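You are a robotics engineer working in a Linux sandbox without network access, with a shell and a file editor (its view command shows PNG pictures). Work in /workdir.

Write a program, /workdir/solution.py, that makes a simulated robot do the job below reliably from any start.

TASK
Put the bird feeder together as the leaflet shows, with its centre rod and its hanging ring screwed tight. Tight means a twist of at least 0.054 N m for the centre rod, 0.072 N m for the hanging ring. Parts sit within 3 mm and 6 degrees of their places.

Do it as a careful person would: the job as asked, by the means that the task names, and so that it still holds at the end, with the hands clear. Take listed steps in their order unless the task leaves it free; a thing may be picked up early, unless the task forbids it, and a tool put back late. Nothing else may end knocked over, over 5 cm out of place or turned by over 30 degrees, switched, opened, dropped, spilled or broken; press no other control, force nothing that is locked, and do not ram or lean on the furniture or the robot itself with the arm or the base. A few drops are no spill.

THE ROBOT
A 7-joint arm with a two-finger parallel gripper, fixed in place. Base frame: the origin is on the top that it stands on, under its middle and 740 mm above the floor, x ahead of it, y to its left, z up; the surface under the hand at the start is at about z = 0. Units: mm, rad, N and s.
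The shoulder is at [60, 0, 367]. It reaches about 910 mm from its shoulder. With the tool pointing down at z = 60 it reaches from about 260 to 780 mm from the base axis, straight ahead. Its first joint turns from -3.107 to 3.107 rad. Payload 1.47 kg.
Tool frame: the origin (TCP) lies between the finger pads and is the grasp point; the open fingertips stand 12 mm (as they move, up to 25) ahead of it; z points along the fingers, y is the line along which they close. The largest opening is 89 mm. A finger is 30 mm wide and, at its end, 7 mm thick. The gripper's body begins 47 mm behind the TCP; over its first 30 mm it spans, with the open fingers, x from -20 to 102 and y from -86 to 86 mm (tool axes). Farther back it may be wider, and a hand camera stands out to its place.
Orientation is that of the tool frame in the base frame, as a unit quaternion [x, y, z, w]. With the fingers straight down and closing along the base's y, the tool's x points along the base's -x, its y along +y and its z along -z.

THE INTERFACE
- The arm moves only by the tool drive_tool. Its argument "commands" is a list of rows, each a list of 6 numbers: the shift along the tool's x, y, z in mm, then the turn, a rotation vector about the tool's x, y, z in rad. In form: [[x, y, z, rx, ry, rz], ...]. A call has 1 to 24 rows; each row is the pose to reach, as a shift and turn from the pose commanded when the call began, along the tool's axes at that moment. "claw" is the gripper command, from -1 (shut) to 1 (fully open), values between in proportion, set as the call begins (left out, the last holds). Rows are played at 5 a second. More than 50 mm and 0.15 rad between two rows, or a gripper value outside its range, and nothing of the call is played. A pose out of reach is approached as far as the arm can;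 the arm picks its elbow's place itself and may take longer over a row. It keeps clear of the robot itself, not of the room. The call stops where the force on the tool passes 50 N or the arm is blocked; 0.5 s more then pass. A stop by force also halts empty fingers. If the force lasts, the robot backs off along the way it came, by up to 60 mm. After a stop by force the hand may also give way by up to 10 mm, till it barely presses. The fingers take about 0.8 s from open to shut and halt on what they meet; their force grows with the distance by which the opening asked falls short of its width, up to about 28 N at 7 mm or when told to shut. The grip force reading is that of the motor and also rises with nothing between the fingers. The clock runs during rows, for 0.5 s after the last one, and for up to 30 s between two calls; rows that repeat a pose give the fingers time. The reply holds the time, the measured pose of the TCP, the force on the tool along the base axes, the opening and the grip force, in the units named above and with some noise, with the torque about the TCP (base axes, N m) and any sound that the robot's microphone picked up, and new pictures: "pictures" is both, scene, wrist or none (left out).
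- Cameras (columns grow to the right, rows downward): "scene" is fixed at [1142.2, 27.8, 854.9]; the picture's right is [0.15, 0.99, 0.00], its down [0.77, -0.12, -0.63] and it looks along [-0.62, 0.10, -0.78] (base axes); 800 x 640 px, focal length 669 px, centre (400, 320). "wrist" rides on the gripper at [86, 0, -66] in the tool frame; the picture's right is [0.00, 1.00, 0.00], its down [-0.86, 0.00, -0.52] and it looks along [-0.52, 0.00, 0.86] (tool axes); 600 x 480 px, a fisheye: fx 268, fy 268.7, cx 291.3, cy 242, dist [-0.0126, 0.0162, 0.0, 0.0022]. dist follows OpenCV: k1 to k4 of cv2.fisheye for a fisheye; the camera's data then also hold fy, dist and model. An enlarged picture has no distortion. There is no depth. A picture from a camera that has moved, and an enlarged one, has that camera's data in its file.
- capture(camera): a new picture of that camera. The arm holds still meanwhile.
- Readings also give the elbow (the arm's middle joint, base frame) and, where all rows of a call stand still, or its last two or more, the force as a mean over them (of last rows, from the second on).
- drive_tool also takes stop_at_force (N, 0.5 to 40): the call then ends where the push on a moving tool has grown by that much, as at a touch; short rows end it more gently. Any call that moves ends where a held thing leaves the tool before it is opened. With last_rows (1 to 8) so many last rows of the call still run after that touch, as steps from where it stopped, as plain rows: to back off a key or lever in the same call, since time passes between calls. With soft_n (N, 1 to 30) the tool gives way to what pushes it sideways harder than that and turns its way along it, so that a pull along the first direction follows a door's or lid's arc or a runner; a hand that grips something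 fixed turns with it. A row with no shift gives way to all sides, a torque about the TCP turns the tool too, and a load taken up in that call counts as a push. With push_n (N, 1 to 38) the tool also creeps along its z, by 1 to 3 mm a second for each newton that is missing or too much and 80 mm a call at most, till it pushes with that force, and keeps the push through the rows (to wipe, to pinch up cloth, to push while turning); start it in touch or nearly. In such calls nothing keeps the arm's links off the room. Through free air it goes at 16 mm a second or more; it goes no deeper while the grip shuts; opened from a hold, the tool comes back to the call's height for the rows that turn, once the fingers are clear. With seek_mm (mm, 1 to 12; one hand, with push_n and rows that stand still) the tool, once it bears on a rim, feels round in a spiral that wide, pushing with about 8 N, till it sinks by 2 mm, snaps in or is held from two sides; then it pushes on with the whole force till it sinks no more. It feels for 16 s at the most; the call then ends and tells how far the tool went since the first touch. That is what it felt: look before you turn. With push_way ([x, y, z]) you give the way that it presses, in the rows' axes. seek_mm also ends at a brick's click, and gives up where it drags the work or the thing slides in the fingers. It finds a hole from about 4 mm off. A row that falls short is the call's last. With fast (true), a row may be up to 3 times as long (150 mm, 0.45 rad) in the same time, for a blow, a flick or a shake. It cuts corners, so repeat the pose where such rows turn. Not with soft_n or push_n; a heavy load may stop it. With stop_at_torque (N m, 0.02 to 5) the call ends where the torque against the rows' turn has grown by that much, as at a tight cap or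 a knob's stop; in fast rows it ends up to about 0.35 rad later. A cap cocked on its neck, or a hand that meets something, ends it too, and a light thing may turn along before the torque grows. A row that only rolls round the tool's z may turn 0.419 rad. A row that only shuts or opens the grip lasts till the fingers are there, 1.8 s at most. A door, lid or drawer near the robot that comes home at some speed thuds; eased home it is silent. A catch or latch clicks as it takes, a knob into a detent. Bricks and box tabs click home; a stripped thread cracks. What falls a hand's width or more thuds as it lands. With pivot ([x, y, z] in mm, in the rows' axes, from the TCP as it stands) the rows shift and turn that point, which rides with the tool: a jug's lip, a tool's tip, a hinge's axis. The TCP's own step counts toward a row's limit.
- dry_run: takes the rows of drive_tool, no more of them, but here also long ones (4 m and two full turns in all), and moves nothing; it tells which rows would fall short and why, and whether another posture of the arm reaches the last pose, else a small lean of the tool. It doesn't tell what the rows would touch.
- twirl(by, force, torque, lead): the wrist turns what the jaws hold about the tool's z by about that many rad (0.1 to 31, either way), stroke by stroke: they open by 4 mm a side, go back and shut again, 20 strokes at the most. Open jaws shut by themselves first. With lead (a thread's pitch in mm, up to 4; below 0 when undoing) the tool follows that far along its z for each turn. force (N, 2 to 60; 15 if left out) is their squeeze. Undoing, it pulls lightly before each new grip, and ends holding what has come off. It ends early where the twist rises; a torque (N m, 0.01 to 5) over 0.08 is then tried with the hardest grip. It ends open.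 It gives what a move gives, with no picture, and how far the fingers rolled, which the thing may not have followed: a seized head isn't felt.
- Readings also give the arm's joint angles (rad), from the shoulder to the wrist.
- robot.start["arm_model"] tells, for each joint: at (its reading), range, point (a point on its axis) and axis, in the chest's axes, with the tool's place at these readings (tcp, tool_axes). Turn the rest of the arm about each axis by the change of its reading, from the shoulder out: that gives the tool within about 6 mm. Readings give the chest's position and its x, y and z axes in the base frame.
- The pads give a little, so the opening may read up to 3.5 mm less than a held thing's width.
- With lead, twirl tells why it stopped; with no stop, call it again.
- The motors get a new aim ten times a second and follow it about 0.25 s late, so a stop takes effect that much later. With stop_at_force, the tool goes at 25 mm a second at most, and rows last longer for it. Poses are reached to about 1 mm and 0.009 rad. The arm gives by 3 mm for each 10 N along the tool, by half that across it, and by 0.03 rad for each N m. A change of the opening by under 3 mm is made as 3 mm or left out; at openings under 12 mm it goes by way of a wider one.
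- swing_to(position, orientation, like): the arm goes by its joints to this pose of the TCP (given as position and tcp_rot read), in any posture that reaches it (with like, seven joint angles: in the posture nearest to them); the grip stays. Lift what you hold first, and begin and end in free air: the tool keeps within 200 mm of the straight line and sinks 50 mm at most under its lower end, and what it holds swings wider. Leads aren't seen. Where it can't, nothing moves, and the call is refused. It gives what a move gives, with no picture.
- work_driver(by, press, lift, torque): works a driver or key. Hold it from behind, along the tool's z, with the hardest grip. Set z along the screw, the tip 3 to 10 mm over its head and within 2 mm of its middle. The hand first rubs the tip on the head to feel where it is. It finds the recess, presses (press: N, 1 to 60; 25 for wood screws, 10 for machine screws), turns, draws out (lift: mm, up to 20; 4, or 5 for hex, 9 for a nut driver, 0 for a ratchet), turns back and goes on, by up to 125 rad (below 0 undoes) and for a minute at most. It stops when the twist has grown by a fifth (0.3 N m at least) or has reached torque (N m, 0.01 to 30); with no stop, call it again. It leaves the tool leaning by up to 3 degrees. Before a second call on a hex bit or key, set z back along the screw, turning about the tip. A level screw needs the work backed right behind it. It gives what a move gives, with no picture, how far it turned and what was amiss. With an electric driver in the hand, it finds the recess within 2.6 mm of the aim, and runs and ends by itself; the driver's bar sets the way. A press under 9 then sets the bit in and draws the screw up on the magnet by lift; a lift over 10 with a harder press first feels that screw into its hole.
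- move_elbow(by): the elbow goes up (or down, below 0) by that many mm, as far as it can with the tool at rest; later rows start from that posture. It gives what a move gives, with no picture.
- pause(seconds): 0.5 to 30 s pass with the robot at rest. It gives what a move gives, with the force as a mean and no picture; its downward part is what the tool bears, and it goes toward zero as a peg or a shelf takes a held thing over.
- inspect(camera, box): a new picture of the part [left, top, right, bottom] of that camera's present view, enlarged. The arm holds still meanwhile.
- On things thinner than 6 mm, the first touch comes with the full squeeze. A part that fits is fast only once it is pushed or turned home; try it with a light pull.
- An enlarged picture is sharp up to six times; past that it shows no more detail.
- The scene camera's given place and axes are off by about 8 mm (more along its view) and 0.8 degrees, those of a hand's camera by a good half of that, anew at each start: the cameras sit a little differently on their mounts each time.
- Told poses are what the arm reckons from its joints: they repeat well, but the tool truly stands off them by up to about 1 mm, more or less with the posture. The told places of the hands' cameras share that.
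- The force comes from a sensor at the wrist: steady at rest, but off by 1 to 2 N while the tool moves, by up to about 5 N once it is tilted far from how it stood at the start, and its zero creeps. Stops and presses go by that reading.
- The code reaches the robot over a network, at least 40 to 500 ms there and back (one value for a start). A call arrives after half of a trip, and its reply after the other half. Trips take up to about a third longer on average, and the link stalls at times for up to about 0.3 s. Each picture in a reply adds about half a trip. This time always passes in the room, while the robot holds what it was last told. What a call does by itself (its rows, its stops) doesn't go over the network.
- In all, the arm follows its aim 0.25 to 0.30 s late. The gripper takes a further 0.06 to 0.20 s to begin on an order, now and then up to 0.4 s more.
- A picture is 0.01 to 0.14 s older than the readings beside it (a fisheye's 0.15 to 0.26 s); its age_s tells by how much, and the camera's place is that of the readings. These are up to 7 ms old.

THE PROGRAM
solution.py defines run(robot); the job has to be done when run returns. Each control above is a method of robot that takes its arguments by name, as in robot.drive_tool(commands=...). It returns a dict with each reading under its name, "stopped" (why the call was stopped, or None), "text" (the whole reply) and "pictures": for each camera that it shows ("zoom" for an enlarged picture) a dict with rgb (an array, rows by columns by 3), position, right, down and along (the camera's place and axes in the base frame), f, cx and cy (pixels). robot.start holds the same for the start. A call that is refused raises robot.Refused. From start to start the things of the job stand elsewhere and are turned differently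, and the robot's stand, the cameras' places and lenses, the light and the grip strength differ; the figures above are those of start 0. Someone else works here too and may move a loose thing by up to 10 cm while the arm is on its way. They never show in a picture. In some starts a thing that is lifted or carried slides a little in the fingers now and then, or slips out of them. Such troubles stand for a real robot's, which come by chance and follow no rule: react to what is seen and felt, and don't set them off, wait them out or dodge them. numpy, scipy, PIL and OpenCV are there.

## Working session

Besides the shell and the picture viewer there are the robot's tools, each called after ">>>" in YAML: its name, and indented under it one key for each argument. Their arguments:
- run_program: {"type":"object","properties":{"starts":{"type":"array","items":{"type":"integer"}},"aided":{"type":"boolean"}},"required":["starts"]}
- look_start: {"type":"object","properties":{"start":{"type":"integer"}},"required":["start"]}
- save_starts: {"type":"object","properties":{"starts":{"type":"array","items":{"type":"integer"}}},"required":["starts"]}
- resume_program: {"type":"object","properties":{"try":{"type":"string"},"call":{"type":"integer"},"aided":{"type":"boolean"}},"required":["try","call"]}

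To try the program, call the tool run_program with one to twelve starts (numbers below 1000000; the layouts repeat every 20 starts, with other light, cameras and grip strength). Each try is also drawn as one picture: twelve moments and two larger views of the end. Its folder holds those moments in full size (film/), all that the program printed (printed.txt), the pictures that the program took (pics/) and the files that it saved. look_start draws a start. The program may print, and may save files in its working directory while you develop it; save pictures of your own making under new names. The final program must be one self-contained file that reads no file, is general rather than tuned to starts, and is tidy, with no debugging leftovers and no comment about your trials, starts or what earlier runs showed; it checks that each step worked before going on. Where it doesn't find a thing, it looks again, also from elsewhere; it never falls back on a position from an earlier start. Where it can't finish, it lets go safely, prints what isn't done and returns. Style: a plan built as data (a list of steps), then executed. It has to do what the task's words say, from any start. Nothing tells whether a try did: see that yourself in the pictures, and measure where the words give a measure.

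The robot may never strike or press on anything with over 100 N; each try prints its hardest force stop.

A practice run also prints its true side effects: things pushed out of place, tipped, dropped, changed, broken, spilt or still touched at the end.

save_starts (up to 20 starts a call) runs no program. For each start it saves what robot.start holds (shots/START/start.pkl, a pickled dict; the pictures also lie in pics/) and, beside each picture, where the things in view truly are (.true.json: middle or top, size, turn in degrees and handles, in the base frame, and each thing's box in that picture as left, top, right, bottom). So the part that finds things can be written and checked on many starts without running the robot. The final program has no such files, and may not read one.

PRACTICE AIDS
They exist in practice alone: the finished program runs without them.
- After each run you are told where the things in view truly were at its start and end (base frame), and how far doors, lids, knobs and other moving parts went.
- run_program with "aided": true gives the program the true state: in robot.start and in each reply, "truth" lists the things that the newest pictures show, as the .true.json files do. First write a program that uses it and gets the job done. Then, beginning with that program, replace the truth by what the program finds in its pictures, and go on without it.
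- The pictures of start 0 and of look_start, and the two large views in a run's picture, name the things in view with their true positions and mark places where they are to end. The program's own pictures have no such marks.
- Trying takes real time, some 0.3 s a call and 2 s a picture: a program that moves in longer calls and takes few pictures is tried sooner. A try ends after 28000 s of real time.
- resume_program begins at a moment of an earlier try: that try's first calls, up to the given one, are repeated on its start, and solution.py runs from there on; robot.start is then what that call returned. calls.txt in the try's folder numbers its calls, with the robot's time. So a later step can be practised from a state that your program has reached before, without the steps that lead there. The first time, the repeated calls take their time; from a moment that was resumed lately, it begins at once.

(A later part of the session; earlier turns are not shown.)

>>> run_program:
  starts: [150,151,154,156,157,158,159,161,162,164,165,168]

```text
start 150: the program ran to its end; ended at 1195 s after 577 calls; force stops 0; side effects: none; picture: runs/030_start150/film.png
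truly, at the start (base frame, mm): feeder base middle [558.0, 88.0, 13.0], turned 130.0 degrees; seed cone middle [800.0, 39.0, 21.0], turned 134.0 degrees; grooved post middle [500.0, 326.0, 54.0], turned 134.0 degrees; clear pane middle [228.0, 298.0, 44.0], turned 134.0 degrees; perch middle [324.0, 198.0, 25.0], turned 134.0 degrees; grooved post middle [466.0, 361.0, 54.0], turned 134.0 degrees; clear pane middle [262.0, 330.0, 44.0], turned 134.0 degrees; perch middle [358.0, 231.0, 25.0], turned 134.0 degrees; grooved post middle [433.0, 395.0, 54.0], turned 134.0 degrees; clear pane middle [296.0, 363.0, 44.0], turned 134.0 degrees; perch middle [392.0, 264.0, 25.0], turned 134.0 degrees; grooved post middle [400.0, 430.0, 54.0], turned 134.0 degrees; clear pane middle [330.0, 396.0, 44.0], turned 134.0 degrees; perch middle [449.0, 435.0, 25.0], turned -40.0 degrees; top frame middle [888.0, -59.0, 16.0], turned 134.0 degrees; copper roof middle [713.0, -87.0, 24.0], turned 134.0 degrees
truly, at the end (base frame, mm): feeder base middle [557.0, 88.0, 13.0], turned 129.0 degrees; grooved post middle [562.0, 144.0, 58.0], turned 129.0 degrees; clear pane middle [588.0, 113.0, 66.0], turned -50.0 degrees; perch middle [621.0, 140.0, 29.0], turned 129.0 degrees; grooved post middle [551.0, 31.0, 58.0], turned 130.0 degrees; perch middle [493.0, 35.0, 29.0], turned -51.0 degrees; grooved post middle [501.0, 93.0, 58.0], turned 129.0 degrees; clear pane middle [582.0, 57.0, 66.0], turned 40.0 degrees; perch middle [610.0, 24.0, 29.0], turned 40.0 degrees; grooved post middle [613.0, 82.0, 58.0], turned 129.0 degrees; clear pane middle [532.0, 119.0, 66.0], turned 40.0 degrees; perch middle [505.0, 152.0, 29.0], turned 39.0 degrees; copper roof middle [557.0, 88.0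, 136.0], turned 146.0 degrees; rain washer middle [557.0, 88.0, 159.0], turned -156.0 degrees; hanging ring middle [557.0, 88.0, 185.0], turned 160.0 degrees; feeder leaflet middle [424.0, -134.0, 133.0], turned 129.0 degrees
== survey call 26 real 349
== rod 1 call 98 real 589
== cone call 124 real 713
== post 1 call 144 real 786
== post 2 call 165 real 866
== post 3 call 188 real 950
== post 4 call 209 real 1038
== pane 1 call 234 real 1162
== pane 2 call 258 real 1281
== pane 3 call 282 real 1401
== pane 4 call 307 real 1540
perch 1: the part is not where it was seen
== perch 1 call 340 real 1684
== perch 2 call 362 real 1773
== perch 3 call 385 real 1874
== perch 4 call 411 real 1960
== frame call 434 real 2068
== roof call 458 real 2163
== washer call 479 real 2257
== ring call 566 real 2841
review []
calls 575 pictures 136 real 2864 s cpu 327 s MB 349

start 151: the program ran to its end; ended at 2065 s after 821 calls; force stops 0; side effects: none; picture: runs/030_start151/film.png
truly, at the start (base frame, mm): feeder base middle [558.0, 57.0, 13.0], turned 132.0 degrees; seed cone middle [716.0, -44.0, 21.0], turned 135.0 degrees; grooved post middle [431.0, 255.0, 54.0], turned 135.0 degrees; clear pane middle [161.0, 221.0, 44.0], turned 135.0 degrees; perch middle [258.0, 124.0, 25.0], turned 135.0 degrees; grooved post middle [397.0, 288.0, 54.0], turned 135.0 degrees; clear pane middle [194.0, 255.0, 44.0], turned 135.0 degrees; perch middle [181.0, 140.0, 21.0], turned 137.0 degrees; grooved post middle [363.0, 322.0, 54.0], turned 135.0 degrees; clear pane middle [227.0, 288.0, 44.0], turned 135.0 degrees; perch middle [325.0, 190.0, 25.0], turned 135.0 degrees; grooved post middle [330.0, 356.0, 54.0], turned 135.0 degrees; clear pane middle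 [260.0, 321.0, 44.0], turned 135.0 degrees; perch middle [358.0, 223.0, 25.0], turned 135.0 degrees; top frame middle [805.0, -141.0, 16.0], turned 135.0 degrees; copper roof middle [631.0, -171.0, 24.0], turned 135.0 degrees
truly, at the end (base frame, mm): feeder base middle [559.0, 57.0, 13.0], turned 132.0 degrees; grooved post middle [562.0, 114.0, 58.0], turned 132.0 degrees; clear pane middle [588.0, 84.0, 66.0], turned 132.0 degrees; perch middle [621.0, 113.0, 29.0], turned 132.0 degrees; perch middle [497.0, 2.0, 29.0], turned -48.0 degrees; grooved post middle [502.0, 60.0, 58.0], turned 132.0 degrees; perch middle [614.0, -5.0, 29.0], turned 42.0 degrees; grooved post middle [615.0, 54.0, 58.0], turned 132.0 degrees; clear pane middle [532.0, 87.0, 66.0], turned 42.0 degrees; perch middle [503.0, 119.0, 29.0], turned -138.0 degrees; top frame middle [559.0, 57.0, 112.0], turned 132.0 degrees; copper roof middle [559.0, 57.0, 136.0], turned 158.0 degrees; rain washer middle [559.0, 57.0, 159.0], turned -133.0 degrees; centre rod middle [559.0, 57.0, 94.0], turned 87.0 degrees; hanging ring middle [731.0, -114.0, 13.0], turned 118.0 degrees; pane tray middle [291.0, 253.0, 15.0], turned 135.0 degrees
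== survey call 26 real 224
== rod 1 call 97 real 470
== cone call 124 real 579
== post 1 call 146 real 650
== post 2 call 167 real 718
== post 3 call 189 real 791
== post 4 call 211 real 881
== pane 1 call 240 real 1032
== pane 2 call 269 real 1181
== pane 3 call 293 real 1297
== pane 4 call 317 real 1427
== perch 1 call 339 real 1512
== perch 2 call 361 real 1596
== perch 3 call 384 real 1680
== perch 4 call 406 real 1770
== frame call 429 real 1883
== roof call 453 real 1968
== washer call 474 real 2042
ring: the part slipped out of the fingers
ring: no grip is in reach
ring: no grip is in reach
ring: the part is not where it was seen
ring: the part was not found
ring: no grip is in reach
ring: no grip is in reach
ring: no grip is in reach
ring: no grip is in reach
ring: no grip is in reach
ring: no grip is in reach
ring: no grip is in reach
Traceback (most recent call last):
  File "solution.py", line 2261, in run
    (dev_main if 'dev_main' in globals() else _run)(_Robot(robot))
    ~~~~~~~~~~~~~~~~~~~~~~~~~~~~~~~~~~~~~~~~~~~~~~~^^^^^^^^^^^^^^^
  File "solution.py", line 2285, in dev_main
    job.fit(step); _save(job, step.name)
    ~~~~~~~^^^^^^
  File "solution.py", line 2189, in fit
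    raise Trouble(f"the {name} could not be fitted")
<run_path>.Trouble: the ring could not be fitted
calls 820 pictures 239 real 3974 s cpu 1033 s MB 379

start 154: the program ran to its end; ended at 1477 s after 607 calls; force stops 0; side effects: none; picture: runs/030_start154/film.png
truly, at the start (base frame, mm): feeder base middle [546.0, 98.0, 13.0], turned 135.0 degrees; seed cone middle [802.0, 43.0, 21.0], turned 127.0 degrees; grooved post middle [502.0, 325.0, 54.0], turned 135.0 degrees; clear pane middle [231.0, 292.0, 44.0], turned 135.0 degrees; perch middle [311.0, 280.0, 25.0], turned -137.0 degrees; grooved post middle [468.0, 359.0, 54.0], turned 135.0 degrees; clear pane middle [264.0, 325.0, 44.0], turned 135.0 degrees; perch middle [276.0, 182.0, 21.0], turned 126.0 degrees; grooved post middle [434.0, 393.0, 54.0], turned 135.0 degrees; clear pane middle [298.0, 359.0, 44.0], turned 135.0 degrees; perch middle [484.0, 400.0, 25.0], turned 137.0 degrees; grooved post middle [400.0, 427.0, 54.0], turned 135.0 degrees; clear pane middle [331.0, 392.0, 44.0], turned 135.0 degrees; perch middle [429.0, 294.0, 25.0], turned 135.0 degrees; top frame middle [877.0, -66.0, 16.0], turned 127.0 degrees; copper roof middle [700.0, -72.0, 24.0], turned 127.0 degrees
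truly, at the end (base frame, mm): feeder base middle [548.0, 98.0, 13.0], turned 133.0 degrees; grooved post middle [551.0, 155.0, 58.0], turned 133.0 degrees; clear pane middle [578.0, 126.0, 66.0], turned -47.0 degrees; perch middle [487.0, 42.0, 29.0], turned 133.0 degrees; grooved post middle [546.0, 42.0, 58.0], turned 133.0 degrees; perch middle [609.0, 155.0, 29.0], turned 133.0 degrees; grooved post middle [492.0, 101.0, 58.0], turned 133.0 degrees; clear pane middle [576.0, 70.0, 66.0], turned 43.0 degrees; perch middle [605.0, 38.0, 29.0], turned 43.0 degrees; grooved post middle [605.0, 96.0, 58.0], turned 133.0 degrees; clear pane middle [522.0, 128.0, 66.0], turned 43.0 degrees; perch middle [492.0, 160.0, 29.0], turned -137.0 degrees; copper roof middle [549.0, 98.0, 136.0], turned 140.0 degrees; rain washer middle [549.0, 98.0, 159.0], turned 131.0 degrees; hanging ring middle [548.0, 98.0, 185.0], turned 171.0 degrees; pane tray middle [362.0, 324.0, 15.0], turned 135.0 degrees
== survey call 27 real 297
== rod 1 call 106 real 595
== cone call 132 real 722
== post 1 call 153 real 802
== post 2 call 174 real 895
== post 3 call 197 real 987
== post 4 call 218 real 1086
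== pane 1 call 243 real 1217
== pane 2 call 272 real 1374
== pane 3 call 296 real 1514
== pane 4 call 321 real 1656
== perch 1 call 349 real 1775
perch 2: the part is not where it was seen
== perch 2 call 386 real 2006
== perch 3 call 416 real 2146
== perch 4 call 439 real 2258
== frame call 462 real 2382
== roof call 487 real 2490
== washer call 508 real 2568
== ring call 597 real 3216
review []
calls 606 pictures 147 real 3240 s cpu 334 s MB 372

start 156: the program ran to its end; ended at 1213 s after 562 calls; force stops 0; side effects: none; picture: runs/030_start156/film.png
truly, at the start (base frame, mm): feeder base middle [505.0, 18.0, 13.0], turned 151.0 degrees; seed cone middle [730.0, -27.0, 21.0], turned 135.0 degrees; grooved post middle [431.0, 255.0, 54.0], turned 135.0 degrees; clear pane middle [160.0, 221.0, 44.0], turned 135.0 degrees; perch middle [258.0, 124.0, 25.0], turned 135.0 degrees; grooved post middle [397.0, 289.0, 54.0], turned 135.0 degrees; clear pane middle [194.0, 255.0, 44.0], turned 135.0 degrees; perch middle [194.0, 112.0, 21.0], turned -33.0 degrees; grooved post middle [363.0, 323.0, 54.0], turned 135.0 degrees; clear pane middle [227.0, 288.0, 44.0], turned 135.0 degrees; perch middle [325.0, 190.0, 25.0], turned 135.0 degrees; grooved post middle [329.0, 356.0, 54.0], turned 135.0 degrees; clear pane middle [260.0, 321.0, 44.0], turned 135.0 degrees; perch middle [358.0, 224.0, 25.0], turned 135.0 degrees; top frame middle [821.0, -123.0, 16.0], turned 135.0 degrees; copper roof middle [646.0, -155.0, 24.0], turned 135.0 degrees
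truly, at the end (base frame, mm): feeder base middle [510.0, 8.0, 13.0], turned 142.0 degrees; grooved post middle [566.0, 14.0, 58.0], turned 52.0 degrees; clear pane middle [541.0, -17.0, 66.0], turned -129.0 degrees; perch middle [575.0, -43.0, 29.0], turned 51.0 degrees; perch middle [445.0, 59.0, 29.0], turned 52.0 degrees; grooved post middle [503.0, 64.0, 58.0], turned 52.0 degrees; perch middle [459.0, -58.0, 29.0], turned -38.0 degrees; grooved post middle [516.0, -48.0, 58.0], turned 52.0 degrees; clear pane middle [535.0, 40.0, 66.0], turned -38.0 degrees; perch middle [561.0, 73.0, 29.0], turned 142.0 degrees; top frame middle [510.0, 8.0, 112.0], turned 52.0 degrees; copper roof middle [510.0, 7.0, 136.0], turned 148.0 degrees; rain washer middle [510.0, 8.0, 159.0], turned -79.0 degrees; hanging ring middle [510.0, 8.0, 185.0], turned 82.0 degrees; feeder leaflet middle [327.0, -186.0, 133.0], turned 140.0 degrees; pane tray middle [291.0, 253.0, 15.0], turned 135.0 degrees
== survey call 26 real 287
== rod 1 call 99 real 544
== cone call 126 real 660
== post 1 call 147 real 733
== post 2 call 168 real 817
== post 3 call 188 real 894
== post 4 call 210 real 991
== pane 1 call 236 real 1123
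== pane 2 call 260 real 1250
== pane 3 call 284 real 1371
== pane 4 call 307 real 1508
== perch 1 call 330 real 1594
== perch 2 call 350 real 1686
== perch 3 call 375 real 1783
== perch 4 call 396 real 1881
== frame call 421 real 1993
== roof call 446 real 2102
== washer call 467 real 2189
== ring call 553 real 2867
review []
calls 562 pictures 133 real 2890 s cpu 274 s MB 365

start 157: the program ran to its end; ended at 1323 s after 614 calls; force stops 0; side effects: none; picture: runs/030_start157/film.png
truly, at the start (base frame, mm): feeder base middle [515.0, 15.0, 13.0], turned -44.0 degrees; seed cone middle [716.0, -44.0, 21.0], turned 135.0 degrees; grooved post middle [435.0, 257.0, 54.0], turned 135.0 degrees; clear pane middle [165.0, 222.0, 44.0], turned 135.0 degrees; perch middle [263.0, 125.0, 25.0], turned 135.0 degrees; grooved post middle [401.0, 291.0, 54.0], turned 135.0 degrees; clear pane middle [198.0, 255.0, 44.0], turned 135.0 degrees; perch middle [296.0, 159.0, 25.0], turned 135.0 degrees; grooved post middle [367.0, 325.0, 54.0], turned 135.0 degrees; clear pane middle [231.0, 289.0, 44.0], turned 135.0 degrees; perch middle [329.0, 192.0, 25.0], turned 135.0 degrees; grooved post middle [333.0, 358.0, 54.0], turned 135.0 degrees; clear pane middle [264.0, 322.0, 44.0], turned 135.0 degrees; perch middle [415.0, 328.0, 25.0], turned 134.0 degrees; top frame middle [805.0, -141.0, 16.0], turned 135.0 degrees; copper roof middle [631.0, -171.0, 24.0], turned 135.0 degrees
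truly, at the end (base frame, mm): feeder base middle [517.0, 17.0, 13.0], turned -46.0 degrees; grooved post middle [518.0, 73.0, 58.0], turned 134.0 degrees; clear pane middle [546.0, 45.0, 66.0], turned 134.0 degrees; perch middle [577.0, 74.0, 29.0], turned 134.0 degrees; grooved post middle [516.0, -40.0, 58.0], turned 44.0 degrees; perch middle [458.0, -41.0, 29.0], turned -46.0 degrees; clear pane middle [545.0, -12.0, 66.0], turned 45.0 degrees; perch middle [575.0, -43.0, 29.0], turned 44.0 degrees; grooved post middle [574.0, 16.0, 58.0], turned 134.0 degrees; clear pane middle [490.0, 45.0, 66.0], turned 44.0 degrees; perch middle [459.0, 76.0, 29.0], turned -136.0 degrees; top frame middle [517.0, 16.0, 112.0], turned -136.0 degrees; copper roof middle [517.0, 16.0, 136.0], turned 149.0 degrees; rain washer middle [517.0, 16.0, 159.0], turned -175.0 degrees; hanging ring middle [517.0, 17.0, 185.0], turned 165.0 degrees; pane tray middle [295.0, 255.0, 15.0], turned 135.0 degrees
== survey call 26 real 288
== rod 1 call 101 real 546
== cone call 127 real 652
== post 1 call 147 real 720
== post 2 call 168 real 805
== post 3 call 192 real 892
== post 4 call 213 real 980
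== pane 1 call 238 real 1109
== pane 2 call 262 real 1229
== pane 3 call 286 real 1353
== pane 4 call 311 real 1475
perch 1: the part is not where it was seen
== perch 1 call 344 real 1597
== perch 2 call 371 real 1706
== perch 3 call 394 real 1797
== perch 4 call 417 real 1889
== frame call 440 real 1988
roof: the fingers did not close on the part
roof: the part is not where it was seen
== roof call 495 real 2215
== washer call 516 real 2307
== ring call 605 real 2925
review []
calls 614 pictures 144 real 2957 s cpu 306 s MB 355

start 158: the program ran to its end; ended at 1227 s after 587 calls; force stops 0; side effects: none; picture: runs/030_start158/film.png
truly, at the start (base frame, mm): feeder base middle [581.0, 27.0, 13.0], turned 124.0 degrees; seed cone middle [786.0, -44.0, 21.0], turned 135.0 degrees; grooved post middle [502.0, 255.0, 54.0], turned 135.0 degrees; clear pane middle [231.0, 221.0, 44.0], turned 135.0 degrees; perch middle [329.0, 124.0, 25.0], turned 135.0 degrees; grooved post middle [468.0, 289.0, 54.0], turned 135.0 degrees; clear pane middle [264.0, 255.0, 44.0], turned 135.0 degrees; perch middle [230.0, 152.0, 21.0], turned -56.0 degrees; grooved post middle [434.0, 323.0, 54.0], turned 135.0 degrees; clear pane middle [298.0, 288.0, 44.0], turned 135.0 degrees; perch middle [395.0, 190.0, 25.0], turned 135.0 degrees; grooved post middle [400.0, 356.0, 54.0], turned 135.0 degrees; clear pane middle [331.0, 321.0, 44.0], turned 135.0 degrees; perch middle [428.0, 224.0, 25.0], turned 135.0 degrees; top frame middle [876.0, -141.0, 16.0], turned 135.0 degrees; copper roof middle [701.0, -171.0, 24.0], turned 135.0 degrees
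truly, at the end (base frame, mm): feeder base middle [581.0, 25.0, 13.0], turned 123.0 degrees; grooved post middle [594.0, 80.0, 58.0], turned 122.0 degrees; clear pane middle [616.0, 46.0, 66.0], turned -57.0 degrees; perch middle [652.0, 70.0, 29.0], turned 123.0 degrees; grooved post middle [569.0, -30.0, 58.0], turned 122.0 degrees; perch middle [512.0, -20.0, 29.0], turned 123.0 degrees; grooved post middle [526.0, 37.0, 58.0], turned 123.0 degrees; clear pane middle [603.0, -9.0, 66.0], turned 33.0 degrees; perch middle [627.0, -45.0, 29.0], turned 33.0 degrees; grooved post middle [637.0, 13.0, 58.0], turned 122.0 degrees; clear pane middle [560.0, 58.0, 66.0], turned 33.0 degrees; perch middle [537.0, 95.0, 29.0], turned -147.0 degrees; top frame middle [582.0, 25.0, 112.0], turned -148.0 degrees; copper roof middle [581.0, 24.0, 136.0], turned 160.0 degrees; rain washer middle [581.0, 24.0, 159.0], turned 115.0 degrees; hanging ring middle [582.0, 25.0, 185.0], turned 161.0 degrees
== survey call 27 real 367
== rod 1 call 104 real 630
== cone call 130 real 751
== post 1 call 151 real 828
== post 2 call 172 real 899
== post 3 call 195 real 981
== post 4 call 216 real 1068
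== pane 1 call 241 real 1187
== pane 2 call 265 real 1302
== pane 3 call 289 real 1428
== pane 4 call 315 real 1555
== perch 1 call 338 real 1634
== perch 2 call 365 real 1747
== perch 3 call 388 real 1836
== perch 4 call 411 real 1921
== frame call 434 real 2029
== roof call 458 real 2133
== washer call 479 real 2230
== ring call 577 real 2987
review []
calls 586 pictures 139 real 3013 s cpu 341 s MB 414

start 159: the program ran to its end; ended at 1459 s after 619 calls; force stops 0; side effects: none; picture: runs/030_start159/film.png
truly, at the start (base frame, mm): feeder base middle [583.0, 9.0, 13.0], turned -138.0 degrees; seed cone middle [786.0, -44.0, 21.0], turned 135.0 degrees; grooved post middle [502.0, 255.0, 54.0], turned 135.0 degrees; clear pane middle [231.0, 221.0, 44.0], turned 135.0 degrees; perch middle [329.0, 124.0, 25.0], turned 135.0 degrees; grooved post middle [468.0, 289.0, 54.0], turned 135.0 degrees; clear pane middle [264.0, 255.0, 44.0], turned 135.0 degrees; perch middle [362.0, 157.0, 25.0], turned 135.0 degrees; grooved post middle [434.0, 323.0, 54.0], turned 135.0 degrees; clear pane middle [298.0, 288.0, 44.0], turned 135.0 degrees; perch middle [395.0, 190.0, 25.0], turned 135.0 degrees; grooved post middle [400.0, 356.0, 54.0], turned 135.0 degrees; clear pane middle [331.0, 321.0, 44.0], turned 135.0 degrees; perch middle [428.0, 224.0, 25.0], turned 135.0 degrees; top frame middle [876.0, -141.0, 16.0], turned 135.0 degrees; copper roof middle [701.0, -171.0, 24.0], turned 135.0 degrees
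truly, at the end (base frame, mm): feeder base middle [583.0, 9.0, 13.0], turned -138.0 degrees; grooved post middle [587.0, 65.0, 58.0], turned 132.0 degrees; clear pane middle [614.0, 36.0, 66.0], turned -48.0 degrees; perch middle [646.0, 64.0, 29.0], turned 131.0 degrees; grooved post middle [580.0, -48.0, 58.0], turned 41.0 degrees; perch middle [522.0, -47.0, 29.0], turned -49.0 degrees; clear pane middle [610.0, -21.0, 66.0], turned 42.0 degrees; perch middle [638.0, -53.0, 29.0], turned 42.0 degrees; grooved post middle [640.0, 5.0, 58.0], turned 132.0 degrees; clear pane middle [557.0, 39.0, 66.0], turned 42.0 degrees; perch middle [529.0, 71.0, 29.0], turned -138.0 degrees; top frame middle [584.0, 8.0, 112.0], turned -138.0 degrees; copper roof middle [584.0, 9.0, 136.0], turned 143.0 degrees; rain washer middle [584.0, 9.0, 159.0], turned -162.0 degrees; hanging ring middle [583.0, 9.0, 185.0], turned 158.0 degrees; feeder leaflet middle [389.0, -153.0, 133.0], turned 134.0 degrees
== survey call 26 real 231
== rod 1 call 99 real 501
== cone call 144 real 706
== post 1 call 166 real 796
== post 2 call 187 real 884
== post 3 call 210 real 976
== post 4 call 231 real 1077
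== pane 1 call 256 real 1216
== pane 2 call 280 real 1352
== pane 3 call 304 real 1498
== pane 4 call 329 real 1642
== perch 1 call 357 real 1765
== perch 2 call 379 real 1865
== perch 3 call 405 real 1982
== perch 4 call 432 real 2089
== frame call 455 real 2209
roof: the fingers did not close on the part
roof: the part is not where it was seen
== roof call 498 real 2389
== washer call 519 real 2478
== ring call 609 real 3162
review []
calls 618 pictures 140 real 3186 s cpu 279 s MB 341

start 161: the program ran to its end; ended at 1448 s after 688 calls; force stops 0; side effects: none; picture: runs/030_start161/film.png
truly, at the start (base frame, mm): feeder base middle [578.0, 41.0, 13.0], turned 134.0 degrees; seed cone middle [786.0, -44.0, 21.0], turned 135.0 degrees; grooved post middle [502.0, 255.0, 54.0], turned 135.0 degrees; clear pane middle [231.0, 221.0, 44.0], turned 135.0 degrees; perch middle [329.0, 124.0, 25.0], turned 135.0 degrees; grooved post middle [468.0, 289.0, 54.0], turned 135.0 degrees; clear pane middle [264.0, 255.0, 44.0], turned 135.0 degrees; perch middle [362.0, 157.0, 25.0], turned 135.0 degrees; grooved post middle [404.0, 293.0, 18.0], turned 135.0 degrees; clear pane middle [298.0, 288.0, 44.0], turned 135.0 degrees; perch middle [448.0, 367.0, 13.0], turned -51.0 degrees; grooved post middle [400.0, 356.0, 54.0], turned 135.0 degrees; clear pane middle [331.0, 321.0, 44.0], turned 135.0 degrees; perch middle [428.0, 224.0, 25.0], turned 135.0 degrees; top frame middle [876.0, -141.0, 16.0], turned 135.0 degrees; copper roof middle [701.0, -171.0, 24.0], turned 135.0 degrees
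truly, at the end (base frame, mm): feeder base middle [580.0, 41.0, 13.0], turned 131.0 degrees; grooved post middle [584.0, 97.0, 58.0], turned 131.0 degrees; clear pane middle [610.0, 67.0, 66.0], turned -49.0 degrees; perch middle [642.0, 95.0, 29.0], turned 130.0 degrees; grooved post middle [576.0, -16.0, 58.0], turned 41.0 degrees; perch middle [517.0, -14.0, 29.0], turned -49.0 degrees; grooved post middle [636.0, 37.0, 58.0], turned -139.0 degrees; clear pane middle [606.0, 11.0, 66.0], turned 41.0 degrees; perch middle [634.0, -22.0, 29.0], turned -139.0 degrees; clear pane middle [553.0, 71.0, 66.0], turned 41.0 degrees; perch middle [525.0, 104.0, 29.0], turned -140.0 degrees; top frame middle [580.0, 41.0, 112.0], turned -139.0 degrees; copper roof middle [580.0, 40.0, 136.0], turned 153.0 degrees; rain washer middle [580.0, 40.0, 159.0], turned -162.0 degrees; hanging ring middle [580.0, 41.0, 185.0], turned 160.0 degrees; pane tray middle [362.0, 253.0, 15.0], turned 135.0 degrees
== survey call 26 real 323
== rod 1 call 96 real 554
== cone call 123 real 671
== post 1 call 146 real 743
== post 2 call 167 real 823
post 3: no grip is in reach
== post 3 call 203 real 984
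== post 4 call 257 real 1217
== pane 1 call 282 real 1330
== pane 2 call 306 real 1448
== pane 3 call 330 real 1574
== pane 4 call 355 real 1693
== perch 1 call 381 real 1788
== perch 2 call 472 real 2143
== perch 3 call 495 real 2241
== perch 4 call 522 real 2332
== frame call 545 real 2433
== roof call 569 real 2520
== washer call 590 real 2594
== ring call 678 real 3268
review []
calls 687 pictures 163 real 3290 s cpu 396 s MB 349

start 162: the program ran to its end; ended at 117 s after 49 calls; force stops 0; side effects: none; picture: runs/030_start162/film.png
truly, at the start (base frame, mm): feeder base middle [346.0, -337.0, 13.0], turned 0.0 degrees; seed cone middle [159.0, -405.0, 21.0], turned -2.0 degrees; grooved post middle [575.0, -385.0, 54.0], turned 0.0 degrees; clear pane middle [743.0, -170.0, 44.0], turned 0.0 degrees; perch middle [605.0, -170.0, 25.0], turned 0.0 degrees; grooved post middle [623.0, -385.0, 54.0], turned 0.0 degrees; clear pane middle [743.0, -217.0, 44.0], turned 0.0 degrees; perch middle [605.0, -217.0, 25.0], turned 0.0 degrees; grooved post middle [671.0, -385.0, 54.0], turned 0.0 degrees; clear pane middle [743.0, -264.0, 44.0], turned 0.0 degrees; perch middle [605.0, -264.0, 25.0], turned 0.0 degrees; grooved post middle [719.0, -385.0, 54.0], turned 0.0 degrees; clear pane middle [743.0, -311.0, 44.0], turned 0.0 degrees; perch middle [605.0, -311.0, 25.0], turned 0.0 degrees; top frame middle [28.0, -396.0, 16.0], turned -2.0 degrees; copper roof middle [134.0, -255.0, 24.0], turned -2.0 degrees
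truly, at the end (base frame, mm): feeder base middle [346.0, -337.0, 13.0], turned 0.0 degrees; seed cone middle [159.0, -405.0, 21.0], turned -2.0 degrees; grooved post middle [575.0, -385.0, 54.0], turned 0.0 degrees; clear pane middle [743.0, -170.0, 44.0], turned 0.0 degrees; perch middle [605.0, -170.0, 25.0], turned 0.0 degrees; grooved post middle [623.0, -385.0, 54.0], turned 0.0 degrees; clear pane middle [743.0, -217.0, 44.0], turned 0.0 degrees; perch middle [605.0, -217.0, 25.0], turned 0.0 degrees; grooved post middle [671.0, -385.0, 54.0], turned 0.0 degrees; clear pane middle [743.0, -264.0, 44.0], turned 0.0 degrees; perch middle [605.0, -264.0, 25.0], turned 0.0 degrees; grooved post middle [719.0, -385.0, 54.0], turned 0.0 degrees; clear pane middle [743.0, -311.0, 44.0], turned 0.0 degrees; perch middle [605.0, -311.0, 25.0], turned 0.0 degrees; top frame middle [28.0, -396.0, 16.0], turned -2.0 degrees; copper roof middle [134.0, -255.0, 24.0], turned -2.0 degrees
== survey call 26 real 214
rod 1: there is no clear way for the arm
rod 1: there is no clear way for the arm
rod 1: there is no clear way for the arm
rod 1: there is no clear way for the arm
rod 1: there is no clear way for the arm
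rod 1: there is no clear way for the arm
rod 1: there is no clear way for the arm
rod 1: there is no clear way for the arm
rod 1: there is no clear way for the arm
rod 1: there is no clear way for the arm
rod 1: there is no clear way for the arm
rod 1: there is no clear way for the arm
rod 1: there is no clear way for the arm
rod 1: there is no clear way for the arm
rod 1: there is no clear way for the arm
rod 1: there is no clear way for the arm
rod 1: there is no clear way for the arm
rod 1: there is no clear way for the arm
rod 1: there is no clear way for the arm
rod 1: there is no clear way for the arm
rod 1: there is no clear way for the arm
rod 1: there is no clear way for the arm
Traceback (most recent call last):
  File "solution.py", line 2261, in run
    (dev_main if 'dev_main' in globals() else _run)(_Robot(robot))
    ~~~~~~~~~~~~~~~~~~~~~~~~~~~~~~~~~~~~~~~~~~~~~~~^^^^^^^^^^^^^^^
  File "solution.py", line 2285, in dev_main
    job.fit(step); _save(job, step.name)
    ~~~~~~~^^^^^^
  File "solution.py", line 2189, in fit
    raise Trouble(f"the {name} could not be fitted")
<run_path>.Trouble: the rod 1 could not be fitted
calls 49 pictures 16 real 327 s cpu 48 s MB 383

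start 164: the program ran to its end; ended at 1304 s after 569 calls; force stops 0; side effects: none; picture: runs/030_start164/film.png
truly, at the start (base frame, mm): feeder base middle [550.0, 34.0, 13.0], turned 132.0 degrees; seed cone middle [716.0, -44.0, 21.0], turned 135.0 degrees; grooved post middle [431.0, 255.0, 54.0], turned 135.0 degrees; clear pane middle [160.0, 221.0, 44.0], turned 135.0 degrees; perch middle [258.0, 124.0, 25.0], turned 135.0 degrees; grooved post middle [397.0, 289.0, 54.0], turned 135.0 degrees; clear pane middle [194.0, 255.0, 44.0], turned 135.0 degrees; perch middle [291.0, 157.0, 25.0], turned 135.0 degrees; grooved post middle [363.0, 323.0, 54.0], turned 135.0 degrees; clear pane middle [227.0, 288.0, 44.0], turned 135.0 degrees; perch middle [237.0, 69.0, 21.0], turned -39.0 degrees; grooved post middle [329.0, 356.0, 54.0], turned 135.0 degrees; clear pane middle [260.0, 321.0, 44.0], turned 135.0 degrees; perch middle [358.0, 224.0, 25.0], turned 135.0 degrees; top frame middle [805.0, -141.0, 16.0], turned 135.0 degrees; copper roof middle [631.0, -171.0, 24.0], turned 135.0 degrees
truly, at the end (base frame, mm): feeder base middle [551.0, 33.0, 13.0], turned 128.0 degrees; grooved post middle [559.0, 89.0, 58.0], turned 128.0 degrees; clear pane middle [583.0, 57.0, 66.0], turned 128.0 degrees; perch middle [617.0, 84.0, 29.0], turned 128.0 degrees; perch middle [486.0, -19.0, 29.0], turned -52.0 degrees; clear pane middle [576.0, 1.0, 66.0], turned 38.0 degrees; perch middle [603.0, -33.0, 29.0], turned -142.0 degrees; grooved post middle [608.0, 26.0, 58.0], turned 128.0 degrees; clear pane middle [527.0, 64.0, 66.0], turned 38.0 degrees; perch middle [500.0, 98.0, 29.0], turned -142.0 degrees; copper roof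 middle [552.0, 33.0, 136.0], turned 157.0 degrees; rain washer middle [552.0, 33.0, 159.0], turned 1.0 degrees; hanging ring middle [551.0, 33.0, 185.0], turned 78.0 degrees; pane tray middle [291.0, 253.0, 15.0], turned 135.0 degrees; feeder leaflet middle [353.0, -211.0, 133.0], turned 141.0 degrees
== survey call 26 real 232
== rod 1 call 103 real 528
== cone call 129 real 637
== post 1 call 149 real 708
== post 2 call 170 real 790
== post 3 call 192 real 881
== post 4 call 214 real 973
== pane 1 call 238 real 1111
== pane 2 call 262 real 1244
== pane 3 call 286 real 1372
== pane 4 call 310 real 1514
== perch 1 call 333 real 1605
== perch 2 call 356 real 1701
== perch 3 call 379 real 1804
== perch 4 call 401 real 1898
== frame call 424 real 2012
== roof call 449 real 2114
== washer call 470 real 2210
== ring call 560 real 2931
review []
calls 569 pictures 136 real 2953 s cpu 265 s MB 334

start 165: the program ran to its end; ended at 1448 s after 651 calls; force stops 0; side effects: none; picture: runs/030_start165/film.png
truly, at the start (base frame, mm): feeder base middle [426.0, 63.0, 13.0], turned 38.0 degrees; seed cone middle [382.0, -157.0, 21.0], turned 46.0 degrees; grooved post middle [679.0, 134.0, 54.0], turned 45.0 degrees; clear pane middle [646.0, 405.0, 44.0], turned 45.0 degrees; perch middle [569.0, 434.0, 5.0], turned -124.0 degrees; grooved post middle [713.0, 168.0, 54.0], turned 45.0 degrees; clear pane middle [679.0, 372.0, 44.0], turned 45.0 degrees; perch middle [581.0, 274.0, 25.0], turned 45.0 degrees; grooved post middle [747.0, 202.0, 54.0], turned 45.0 degrees; clear pane middle [712.0, 339.0, 44.0], turned 45.0 degrees; perch middle [614.0, 241.0, 25.0], turned 45.0 degrees; grooved post middle [781.0, 236.0, 54.0], turned 45.0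 degrees; clear pane middle [745.0, 305.0, 44.0], turned 45.0 degrees; perch middle [648.0, 208.0, 25.0], turned 45.0 degrees; top frame middle [287.0, -249.0, 16.0], turned 46.0 degrees; copper roof middle [254.0, -75.0, 24.0], turned 46.0 degrees
truly, at the end (base frame, mm): feeder base middle [427.0, 63.0, 13.0], turned 32.0 degrees; grooved post middle [440.0, 118.0, 58.0], turned 32.0 degrees; clear pane middle [461.0, 84.0, 66.0], turned -58.0 degrees; perch middle [497.0, 107.0, 29.0], turned 122.0 degrees; perch middle [356.0, 19.0, 29.0], turned -58.0 degrees; grooved post middle [372.0, 75.0, 58.0], turned 32.0 degrees; clear pane middle [448.0, 29.0, 66.0], turned 32.0 degrees; perch middle [471.0, -7.0, 29.0], turned 32.0 degrees; grooved post middle [482.0, 50.0, 58.0], turned 122.0 degrees; clear pane middle [406.0, 96.0, 66.0], turned 32.0 degrees; perch middle [383.0, 133.0, 29.0], turned 32.0 degrees; copper roof middle [427.0, 62.0, 136.0], turned 67.0 degrees; rain washer middle [427.0, 63.0, 159.0], turned 92.0 degrees; hanging ring middle [427.0, 63.0, 185.0], turned -103.0 degrees; feeder leaflet middle [314.0, 294.0, 133.0], turned 45.0 degrees; pane tray middle [677.0, 274.0, 15.0], turned 45.0 degrees
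== survey call 26 real 275
== rod 1 call 103 real 563
cone: the part is not where it was seen
== cone call 139 real 716
== post 1 call 160 real 795
== post 2 call 180 real 874
== post 3 call 201 real 960
== post 4 call 223 real 1055
== pane 1 call 271 real 1330
== pane 2 call 293 real 1453
== pane 3 call 316 real 1584
== pane 4 call 340 real 1719
== perch 1 call 361 real 1809
== perch 2 call 383 real 1899
== perch 3 call 404 real 1986
== perch 4 call 473 real 2287
== frame call 496 real 2401
== roof call 523 real 2530
== washer call 546 real 2613
== ring call 642 real 3392
review []
calls 651 pictures 159 real 3414 s cpu 340 s MB 349

start 168: the program ran to its end; ended at 1550 s after 670 calls; force stops 0; side effects: none; picture: runs/030_start168/film.png
truly, at the start (base frame, mm): feeder base middle [553.0, 12.0, 13.0], turned 134.0 degrees; seed cone middle [787.0, -32.0, 21.0], turned 137.0 degrees; grooved post middle [502.0, 255.0, 54.0], turned 135.0 degrees; clear pane middle [231.0, 221.0, 44.0], turned 135.0 degrees; perch middle [329.0, 124.0, 25.0], turned 135.0 degrees; grooved post middle [468.0, 289.0, 54.0], turned 135.0 degrees; clear pane middle [264.0, 255.0, 44.0], turned 135.0 degrees; perch middle [362.0, 157.0, 25.0], turned 135.0 degrees; grooved post middle [434.0, 323.0, 54.0], turned 135.0 degrees; clear pane middle [298.0, 288.0, 44.0], turned 135.0 degrees; perch middle [224.0, 104.0, 5.0], turned 131.0 degrees; grooved post middle [400.0, 356.0, 54.0], turned 135.0 degrees; clear pane middle [331.0, 321.0, 44.0], turned 135.0 degrees; perch middle [428.0, 224.0, 25.0], turned 135.0 degrees; top frame middle [881.0, -125.0, 16.0], turned 137.0 degrees; copper roof middle [708.0, -162.0, 24.0], turned 137.0 degrees
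truly, at the end (base frame, mm): feeder base middle [556.0, 7.0, 13.0], turned 130.0 degrees; grooved post middle [561.0, 64.0, 58.0], turned 130.0 degrees; clear pane middle [587.0, 33.0, 66.0], turned -50.0 degrees; perch middle [620.0, 60.0, 29.0], turned 129.0 degrees; grooved post middle [550.0, -49.0, 58.0], turned 40.0 degrees; perch middle [492.0, -46.0, 29.0], turned -50.0 degrees; clear pane middle [581.0, -24.0, 66.0], turned 39.0 degrees; perch middle [609.0, -57.0, 29.0], turned -141.0 degrees; grooved post middle [612.0, 2.0, 58.0], turned 130.0 degrees; clear pane middle [531.0, 38.0, 66.0], turned 39.0 degrees; perch middle [503.0, 71.0, 29.0], turned -140.0 degrees; copper roof middle [556.0, 7.0, 136.0], turned 153.0 degrees; rain washer middle [556.0, 7.0, 159.0], turned -162.0 degrees; hanging ring middle [556.0, 7.0, 185.0], turned 82.0 degrees; feeder leaflet middle [417.0, -210.0, 133.0], turned 129.0 degrees; pane tray middle [362.0, 253.0, 15.0], turned 135.0 degrees
== survey call 27 real 276
== rod 1 call 98 real 531
== cone call 125 real 663
== post 1 call 145 real 732
== post 2 call 166 real 817
== post 3 call 189 real 907
== post 4 call 210 real 997
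== pane 1 call 235 real 1141
== pane 2 call 259 real 1275
== pane 3 call 283 real 1405
== pane 4 call 309 real 1553
== perch 1 call 332 real 1644
== perch 2 call 433 real 2061
== perch 3 call 461 real 2181
== perch 4 call 488 real 2287
== frame call 511 real 2402
== roof call 537 real 2526
== washer call 570 real 2637
== ring call 659 real 3323
review []
calls 668 pictures 159 real 3346 s cpu 348 s MB 369
```

```bash
cd /workdir; cd runs/030_start162; grep -v merits dbg.log | cut -c1-170 | sed -n '1,200p' | grep -v loose | head -50; sed -n '24,50p' calls.log | cut -c1-260
```

```text
#2 p1 recognise 0.85 [ 346.  -339.6    0.     0.     0. ] ['0.81', '0.99', '0.61']
#5 p2 base view 0.59 [ 353.02 -345.17   -3.16    0.39    0.62]
#8 p3 base view 0.80 [ 355.92 -334.94   -4.79    0.65    0.27]
#11 p4 base view 0.80 [ 345.57 -327.46   -3.21    0.48    0.28]
#14 p5 base view 0.76 [ 337.02 -337.23   -3.26    0.6     0.36]
#14 p5 calibrated [0.7  0.82 0.83 0.84] [ 346.82 -337.14   -0.39    0.6     0.  ]
#20 p7 relocate rack 0.73 [ 576.57 -384.93    0.24    0.35    0.04] [np.float32(0.73), np.float32(0.73)]
#20 p7 survey rack [ 576.57 -384.93    0.      0.35    0.  ] lost []
#26 p9 relocate tray 1.00 [  93.85 -315.72    0.03   -1.38    0.05] [np.float32(1.0), np.float32(1.0)]
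#26 p9 survey tray [  93.85 -315.72    0.     -1.38    0.  ] lost ['ring', 'washer', 'roof', 'frame', 'cone']
#26 p9 spot ring 0.67 [   9.52 -211.49    4.     -2.13    0.  ]
#26 p9 spot washer 0.91 [   7.98 -294.44    4.      5.41    0.  ]
#26 p9 spot roof 0.93 [ 133.96 -254.88    4.     -6.33    0.  ]
#26 p9 spot frame 0.94 [  28.17 -397.8     4.     -1.32    0.  ]
#26 p9 spot cone 0.81 [ 159.98 -405.65    4.    -11.22    0.  ]
#26 p9 !! == survey call 26 real 214
#26 p9 plan rod 1 final grip 3 [ 764.98 -380.84  148.56  -29.65]
#30 p10 confirm rod 1 0.85 [-0.44 -1.29 -0.03  0.  ]
#33 p10 gap 10.1 [0.1 0.8 0. ]
#40 p12 follow base 0.84 [-0.26 -0.29 -0.17 -0.09]
#41 p13 side view 0.93 [0.68 0.42 0.36] [-0.96 -1.61  3.49]
#41 p13 load 0.87 [-0.49  0.51 -0.03] [ 0.02  0.01 -0.07] ['0.83/116', '0.92/91']
#43 p13 lower [-0.3  -0.14 -0.73] [-0.1  1.1  0.9]
#44 p13 start thread 15 [-1.4  2.4  0.8] [-0.12 -0.11 -0.01] stopped in row 15: the force on the tool changed by as much as was asked; the commanded pose now lies on the 
#49 p15 follow base 0.83 [-0.93 -0.39  0.07  0.24]
#49 p15 above rod 1 0.88 [ 0.11 -0.5  -0.15] 0.89 1.3
#49 p15 !! rod 1: there is no clear way for the arm
#49 p15 !! rod 1: there is no clear way for the arm
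#49 p15 !! rod 1: there is no clear way for the arm
#49 p15 !! rod 1: there is no clear way for the arm
#49 p15 !! rod 1: there is no clear way for the arm
#49 p15 !! rod 1: there is no clear way for the arm
#49 p15 !! rod 1: there is no clear way for the arm
#49 p15 !! rod 1: there is no clear way for the arm
#49 p15 !! rod 1: there is no clear way for the arm
#49 p15 !! rod 1: there is no clear way for the arm
#49 p15 !! rod 1: there is no clear way for the arm
#49 p15 !! rod 1: there is no clear way for the arm
#49 p15 !! rod 1: there is no clear way for the arm
#49 p15 !! rod 1: there is no clear way for the arm
#49 p15 !! rod 1: there is no clear way for the arm
#49 p15 !! rod 1: there is no clear way for the arm
#49 p15 !! rod 1: there is no clear way for the arm
#49 p15 !! rod 1: there is no clear way for the arm
#49 p15 !! rod 1: there is no clear way for the arm
#49 p15 !! rod 1: there is no clear way for the arm
#49 p15 !! rod 1: there is no clear way for the arm
#49 p15 !! rod 1: there is no clear way for the arm
Traceback (most recent call last):
  File "solution.py", line 2261, in run
24 swing_to {'position': [132.67418495448158, -326.5872893360581, 271.0571515691541]} 0  -> 47.3 [132.7, -326.1, 270.6] f [0.0, 0.8, 0.0] m [-0.12, 0.0, -0.02] gap 88.7 q [-1.37 -0.5  -0.09  2.72  0.23  0.79 -1.14] [] 3.2s
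25 drive_tool {'claw': 1.0} 2 [0. 0. 0. 0. 0. 0.] -> 48.4 [132.7, -326.2, 270.7] f [0.1, 0.7, 0.0] m [-0.11, 0.01, -0.02] gap 88.7 q [-1.37 -0.5  -0.09  2.72  0.23  0.79 -1.14] ['mean force: [0.1, 0.72, 0.01]'] 1.3s
26 inspect {'camera': 'wrist', 'box': [115, 57, 457, 398]} pic 9
27 drive_tool {'claw': -0.550561797752809} 2 [0. 0. 0. 0. 0. 0.] -> 74.9 [132.8, -326.4, 271.1] f [0.1, 0.6, 0.0] m [-0.09, 0.01, -0.02] gap 19.9 q [-1.37 -0.5  -0.09  2.72  0.23  0.79 -1.14] ['mean force: [0.0, 0.69, -0.02]'] 21.1s
28 swing_to {'position': [742.2057247457406, -367.88054991623954, 204.7473904489007]} 0  -> 78.4 [741.6, -368.4, 204.8] f [0.1, 0.7, 0.0] m [-0.11, 0.01, -0.05] gap 19.9 q [-0.47  0.93 -0.04  1.17  0.03  0.61  0.01] [] 3.4s
29 drive_tool {} 1 [0. 0. 0. 0. 0. 0.] -> 80.0 [742.2, -367.7, 204.6] f [0.1, 0.8, -0.2] m [-0.12, 0.0, -0.04] gap 19.9 q [-0.47  0.93 -0.04  1.16  0.03  0.61  0.01] ['mean force: [0.09, 0.8, -0.1]'] 1.4s
30 inspect {'camera': 'wrist', 'box': [243, 207, 313, 276]} pic 10
31 drive_tool {} 1 [ 0.25  1.25 22.14  0.   -0.    0.  ] -> 81.7 [749.7, -373.7, 184.5] f [0.2, 1.2, -0.6] m [-0.17, 0.0, -0.08] gap 19.9 q [-0.47  1.01 -0.04  1.08  0.03  0.61  0.01] [] 1.2s
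32 drive_tool {'stop_at_force': 7} 11 [ 0.04  0.   39.97 -0.    0.    0.  ] -> 84.7 [764.8, -382.0, 148.8] f [0.1, 0.9, -0.1] m [-0.11, 0.0, -0.05] gap 19.9 q [-0.48  1.17 -0.04  0.9   0.03  0.64  0.01] [] 2.3s
33 drive_tool {'claw': -1.0} 2 [0. 0. 0. 0. 0. 0.] -> 86.2 [764.7, -382.0, 148.7] f [0.1, 0.8, 0.0] m [-0.11, -0.01, -0.05] gap 10.1 q [-0.48  1.17 -0.04  0.9   0.03  0.64  0.01] ['mean force: [0.1, 0.86, -0.03]'] 2.5s
34 drive_tool {'stop_at_force': 14} 9 [ 14.88  -0.11 -31.8   -0.    -0.    -0.  ] -> 88.7 [764.8, -382.1, 183.7] f [0.2, 0.8, -0.6] m [-0.12, 0.02, -0.06] gap 10.1 q [-0.48  1.11 -0.04  0.9   0.03  0.7   0.01] [] 4.1s
35 drive_tool {} 4 [ 46.58   0.21 -99.65   0.     0.    -0.  ] -> 90.5 [764.5, -382.3, 294.0] f [0.5, 0.7, -0.6] m [-0.09, 0.06, -0.05] gap 10.1 q [-0.48  1.02 -0.04  0.74  0.03  0.94  0.01] [] 2.3s
36 swing_to {'position': [341.2045838349314, -338.4734051231986, 238.7285982838219]} 0  -> 93.7 [341.4, -337.8, 238.3] f [0.2, 0.6, -0.1] m [-0.09, 0.04, -0.04] gap 10.1 q [-0.97 -0.02 -0.07  2.4   0.64  0.76 -1.77] [] 4.2s
37 drive_tool {} 3 [-21.16   0.03  45.23  -0.    -0.    -0.  ] -> 95.0 [340.6, -337.8, 189.0] f [0.2, 0.8, 0.0] m [-0.1, 0.05, -0.04] gap 10.1 q [-0.95  0.09 -0.06  2.42  0.75  0.64 -1.9 ] [] 2.2s
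38 drive_tool {} 1 [0. 0. 0. 0. 0. 0.] -> 96.0 [340.5, -337.9, 189.2] f [0.2, 0.7, -0.1] m [-0.1, 0.05, -0.04] gap 10.1 q [-0.95  0.09 -0.06  2.42  0.75  0.64 -1.9 ] ['mean force: [0.25, 0.76, -0.09]'] 1.3s
39 inspect {'camera': 'wrist', 'box': [203, 212, 362, 371]} pic 11
40 inspect {'camera': 'wrist', 'box': [182, 151, 386, 356]} pic 12
41 inspect {'camera': 'scene', 'box': [204, 200, 425, 421]} pic 13
42 drive_tool {} 2 [ 0.21  0.37 -0.34 -0.   -0.    0.  ] -> 102.7 [341.3, -338.8, 189.0] f [0.1, 0.8, -0.1] m [-0.11, 0.04, -0.05] gap 10.1 q [-0.95  0.09 -0.06  2.42  0.75  0.64 -1.9 ] [] 5.8s
43 drive_tool {'stop_at_force': 8.0} 23 [-14.32  -0.11  30.8    0.    -0.     0.  ] -> 107.8 [340.8, -338.7, 162.5] f [-0.1, 1.1, 0.9] m [-0.04, 0.04, -0.03] gap 10.1 q [-0.95  0.16 -0.05  2.42  0.83  0.59 -1.98] ["stopped in row 22: the force on the tool chan
44 drive_tool {'stop_at_force': 12} 15 [ 4.1  -5.22  2.69 -0.59 -0.    1.27] -> 112.0 [343.1, -332.7, 162.5] f [-1.4, 2.4, 0.8] m [-0.12, -0.11, -0.01] gap 10.1 q [ 0.15  0.19 -0.81  2.65  0.78 -0.05 -0.35] ["stopped in row 15: the force on the tool changed by
45 drive_tool {'claw': -0.550561797752809} 2 [0. 0. 0. 0. 0. 0.] -> 113.3 [343.1, -332.8, 162.5] f [0.0, 0.5, -0.5] m [-0.09, -0.02, -0.01] gap 19.6 q [ 0.14  0.19 -0.81  2.65  0.78 -0.05 -0.36] ['mean force: [-0.29, 1.03, 0.13]'] 1.5s
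46 drive_tool {} 4 [  0.14   0.71 -25.57   0.    -0.     0.  ] -> 114.8 [337.9, -323.6, 185.4] f [-0.1, 0.6, -0.5] m [-0.1, -0.03, 0.0] gap 19.6 q [ 0.81  0.2  -1.49  2.7   0.72  0.04 -0.29] [] 1.2s
47 drive_tool {} 5 [  0.    -0.02 -36.97  -0.    -0.     0.  ] -> 116.6 [329.9, -311.0, 219.6] f [0.1, 0.4, -0.3] m [-0.07, -0.01, -0.01] gap 19.6 q [ 1.27  0.39 -1.94  2.72  0.86  0.24 -0.37] ['mean force: [-0.05, 0.76, -0.39]'] 1.4s
48 inspect {'camera': 'wrist', 'box': [234, 199, 320, 286]} pic 14
49 inspect {'camera': 'wrist', 'box': [186, 132, 380, 326]} pic 15
```

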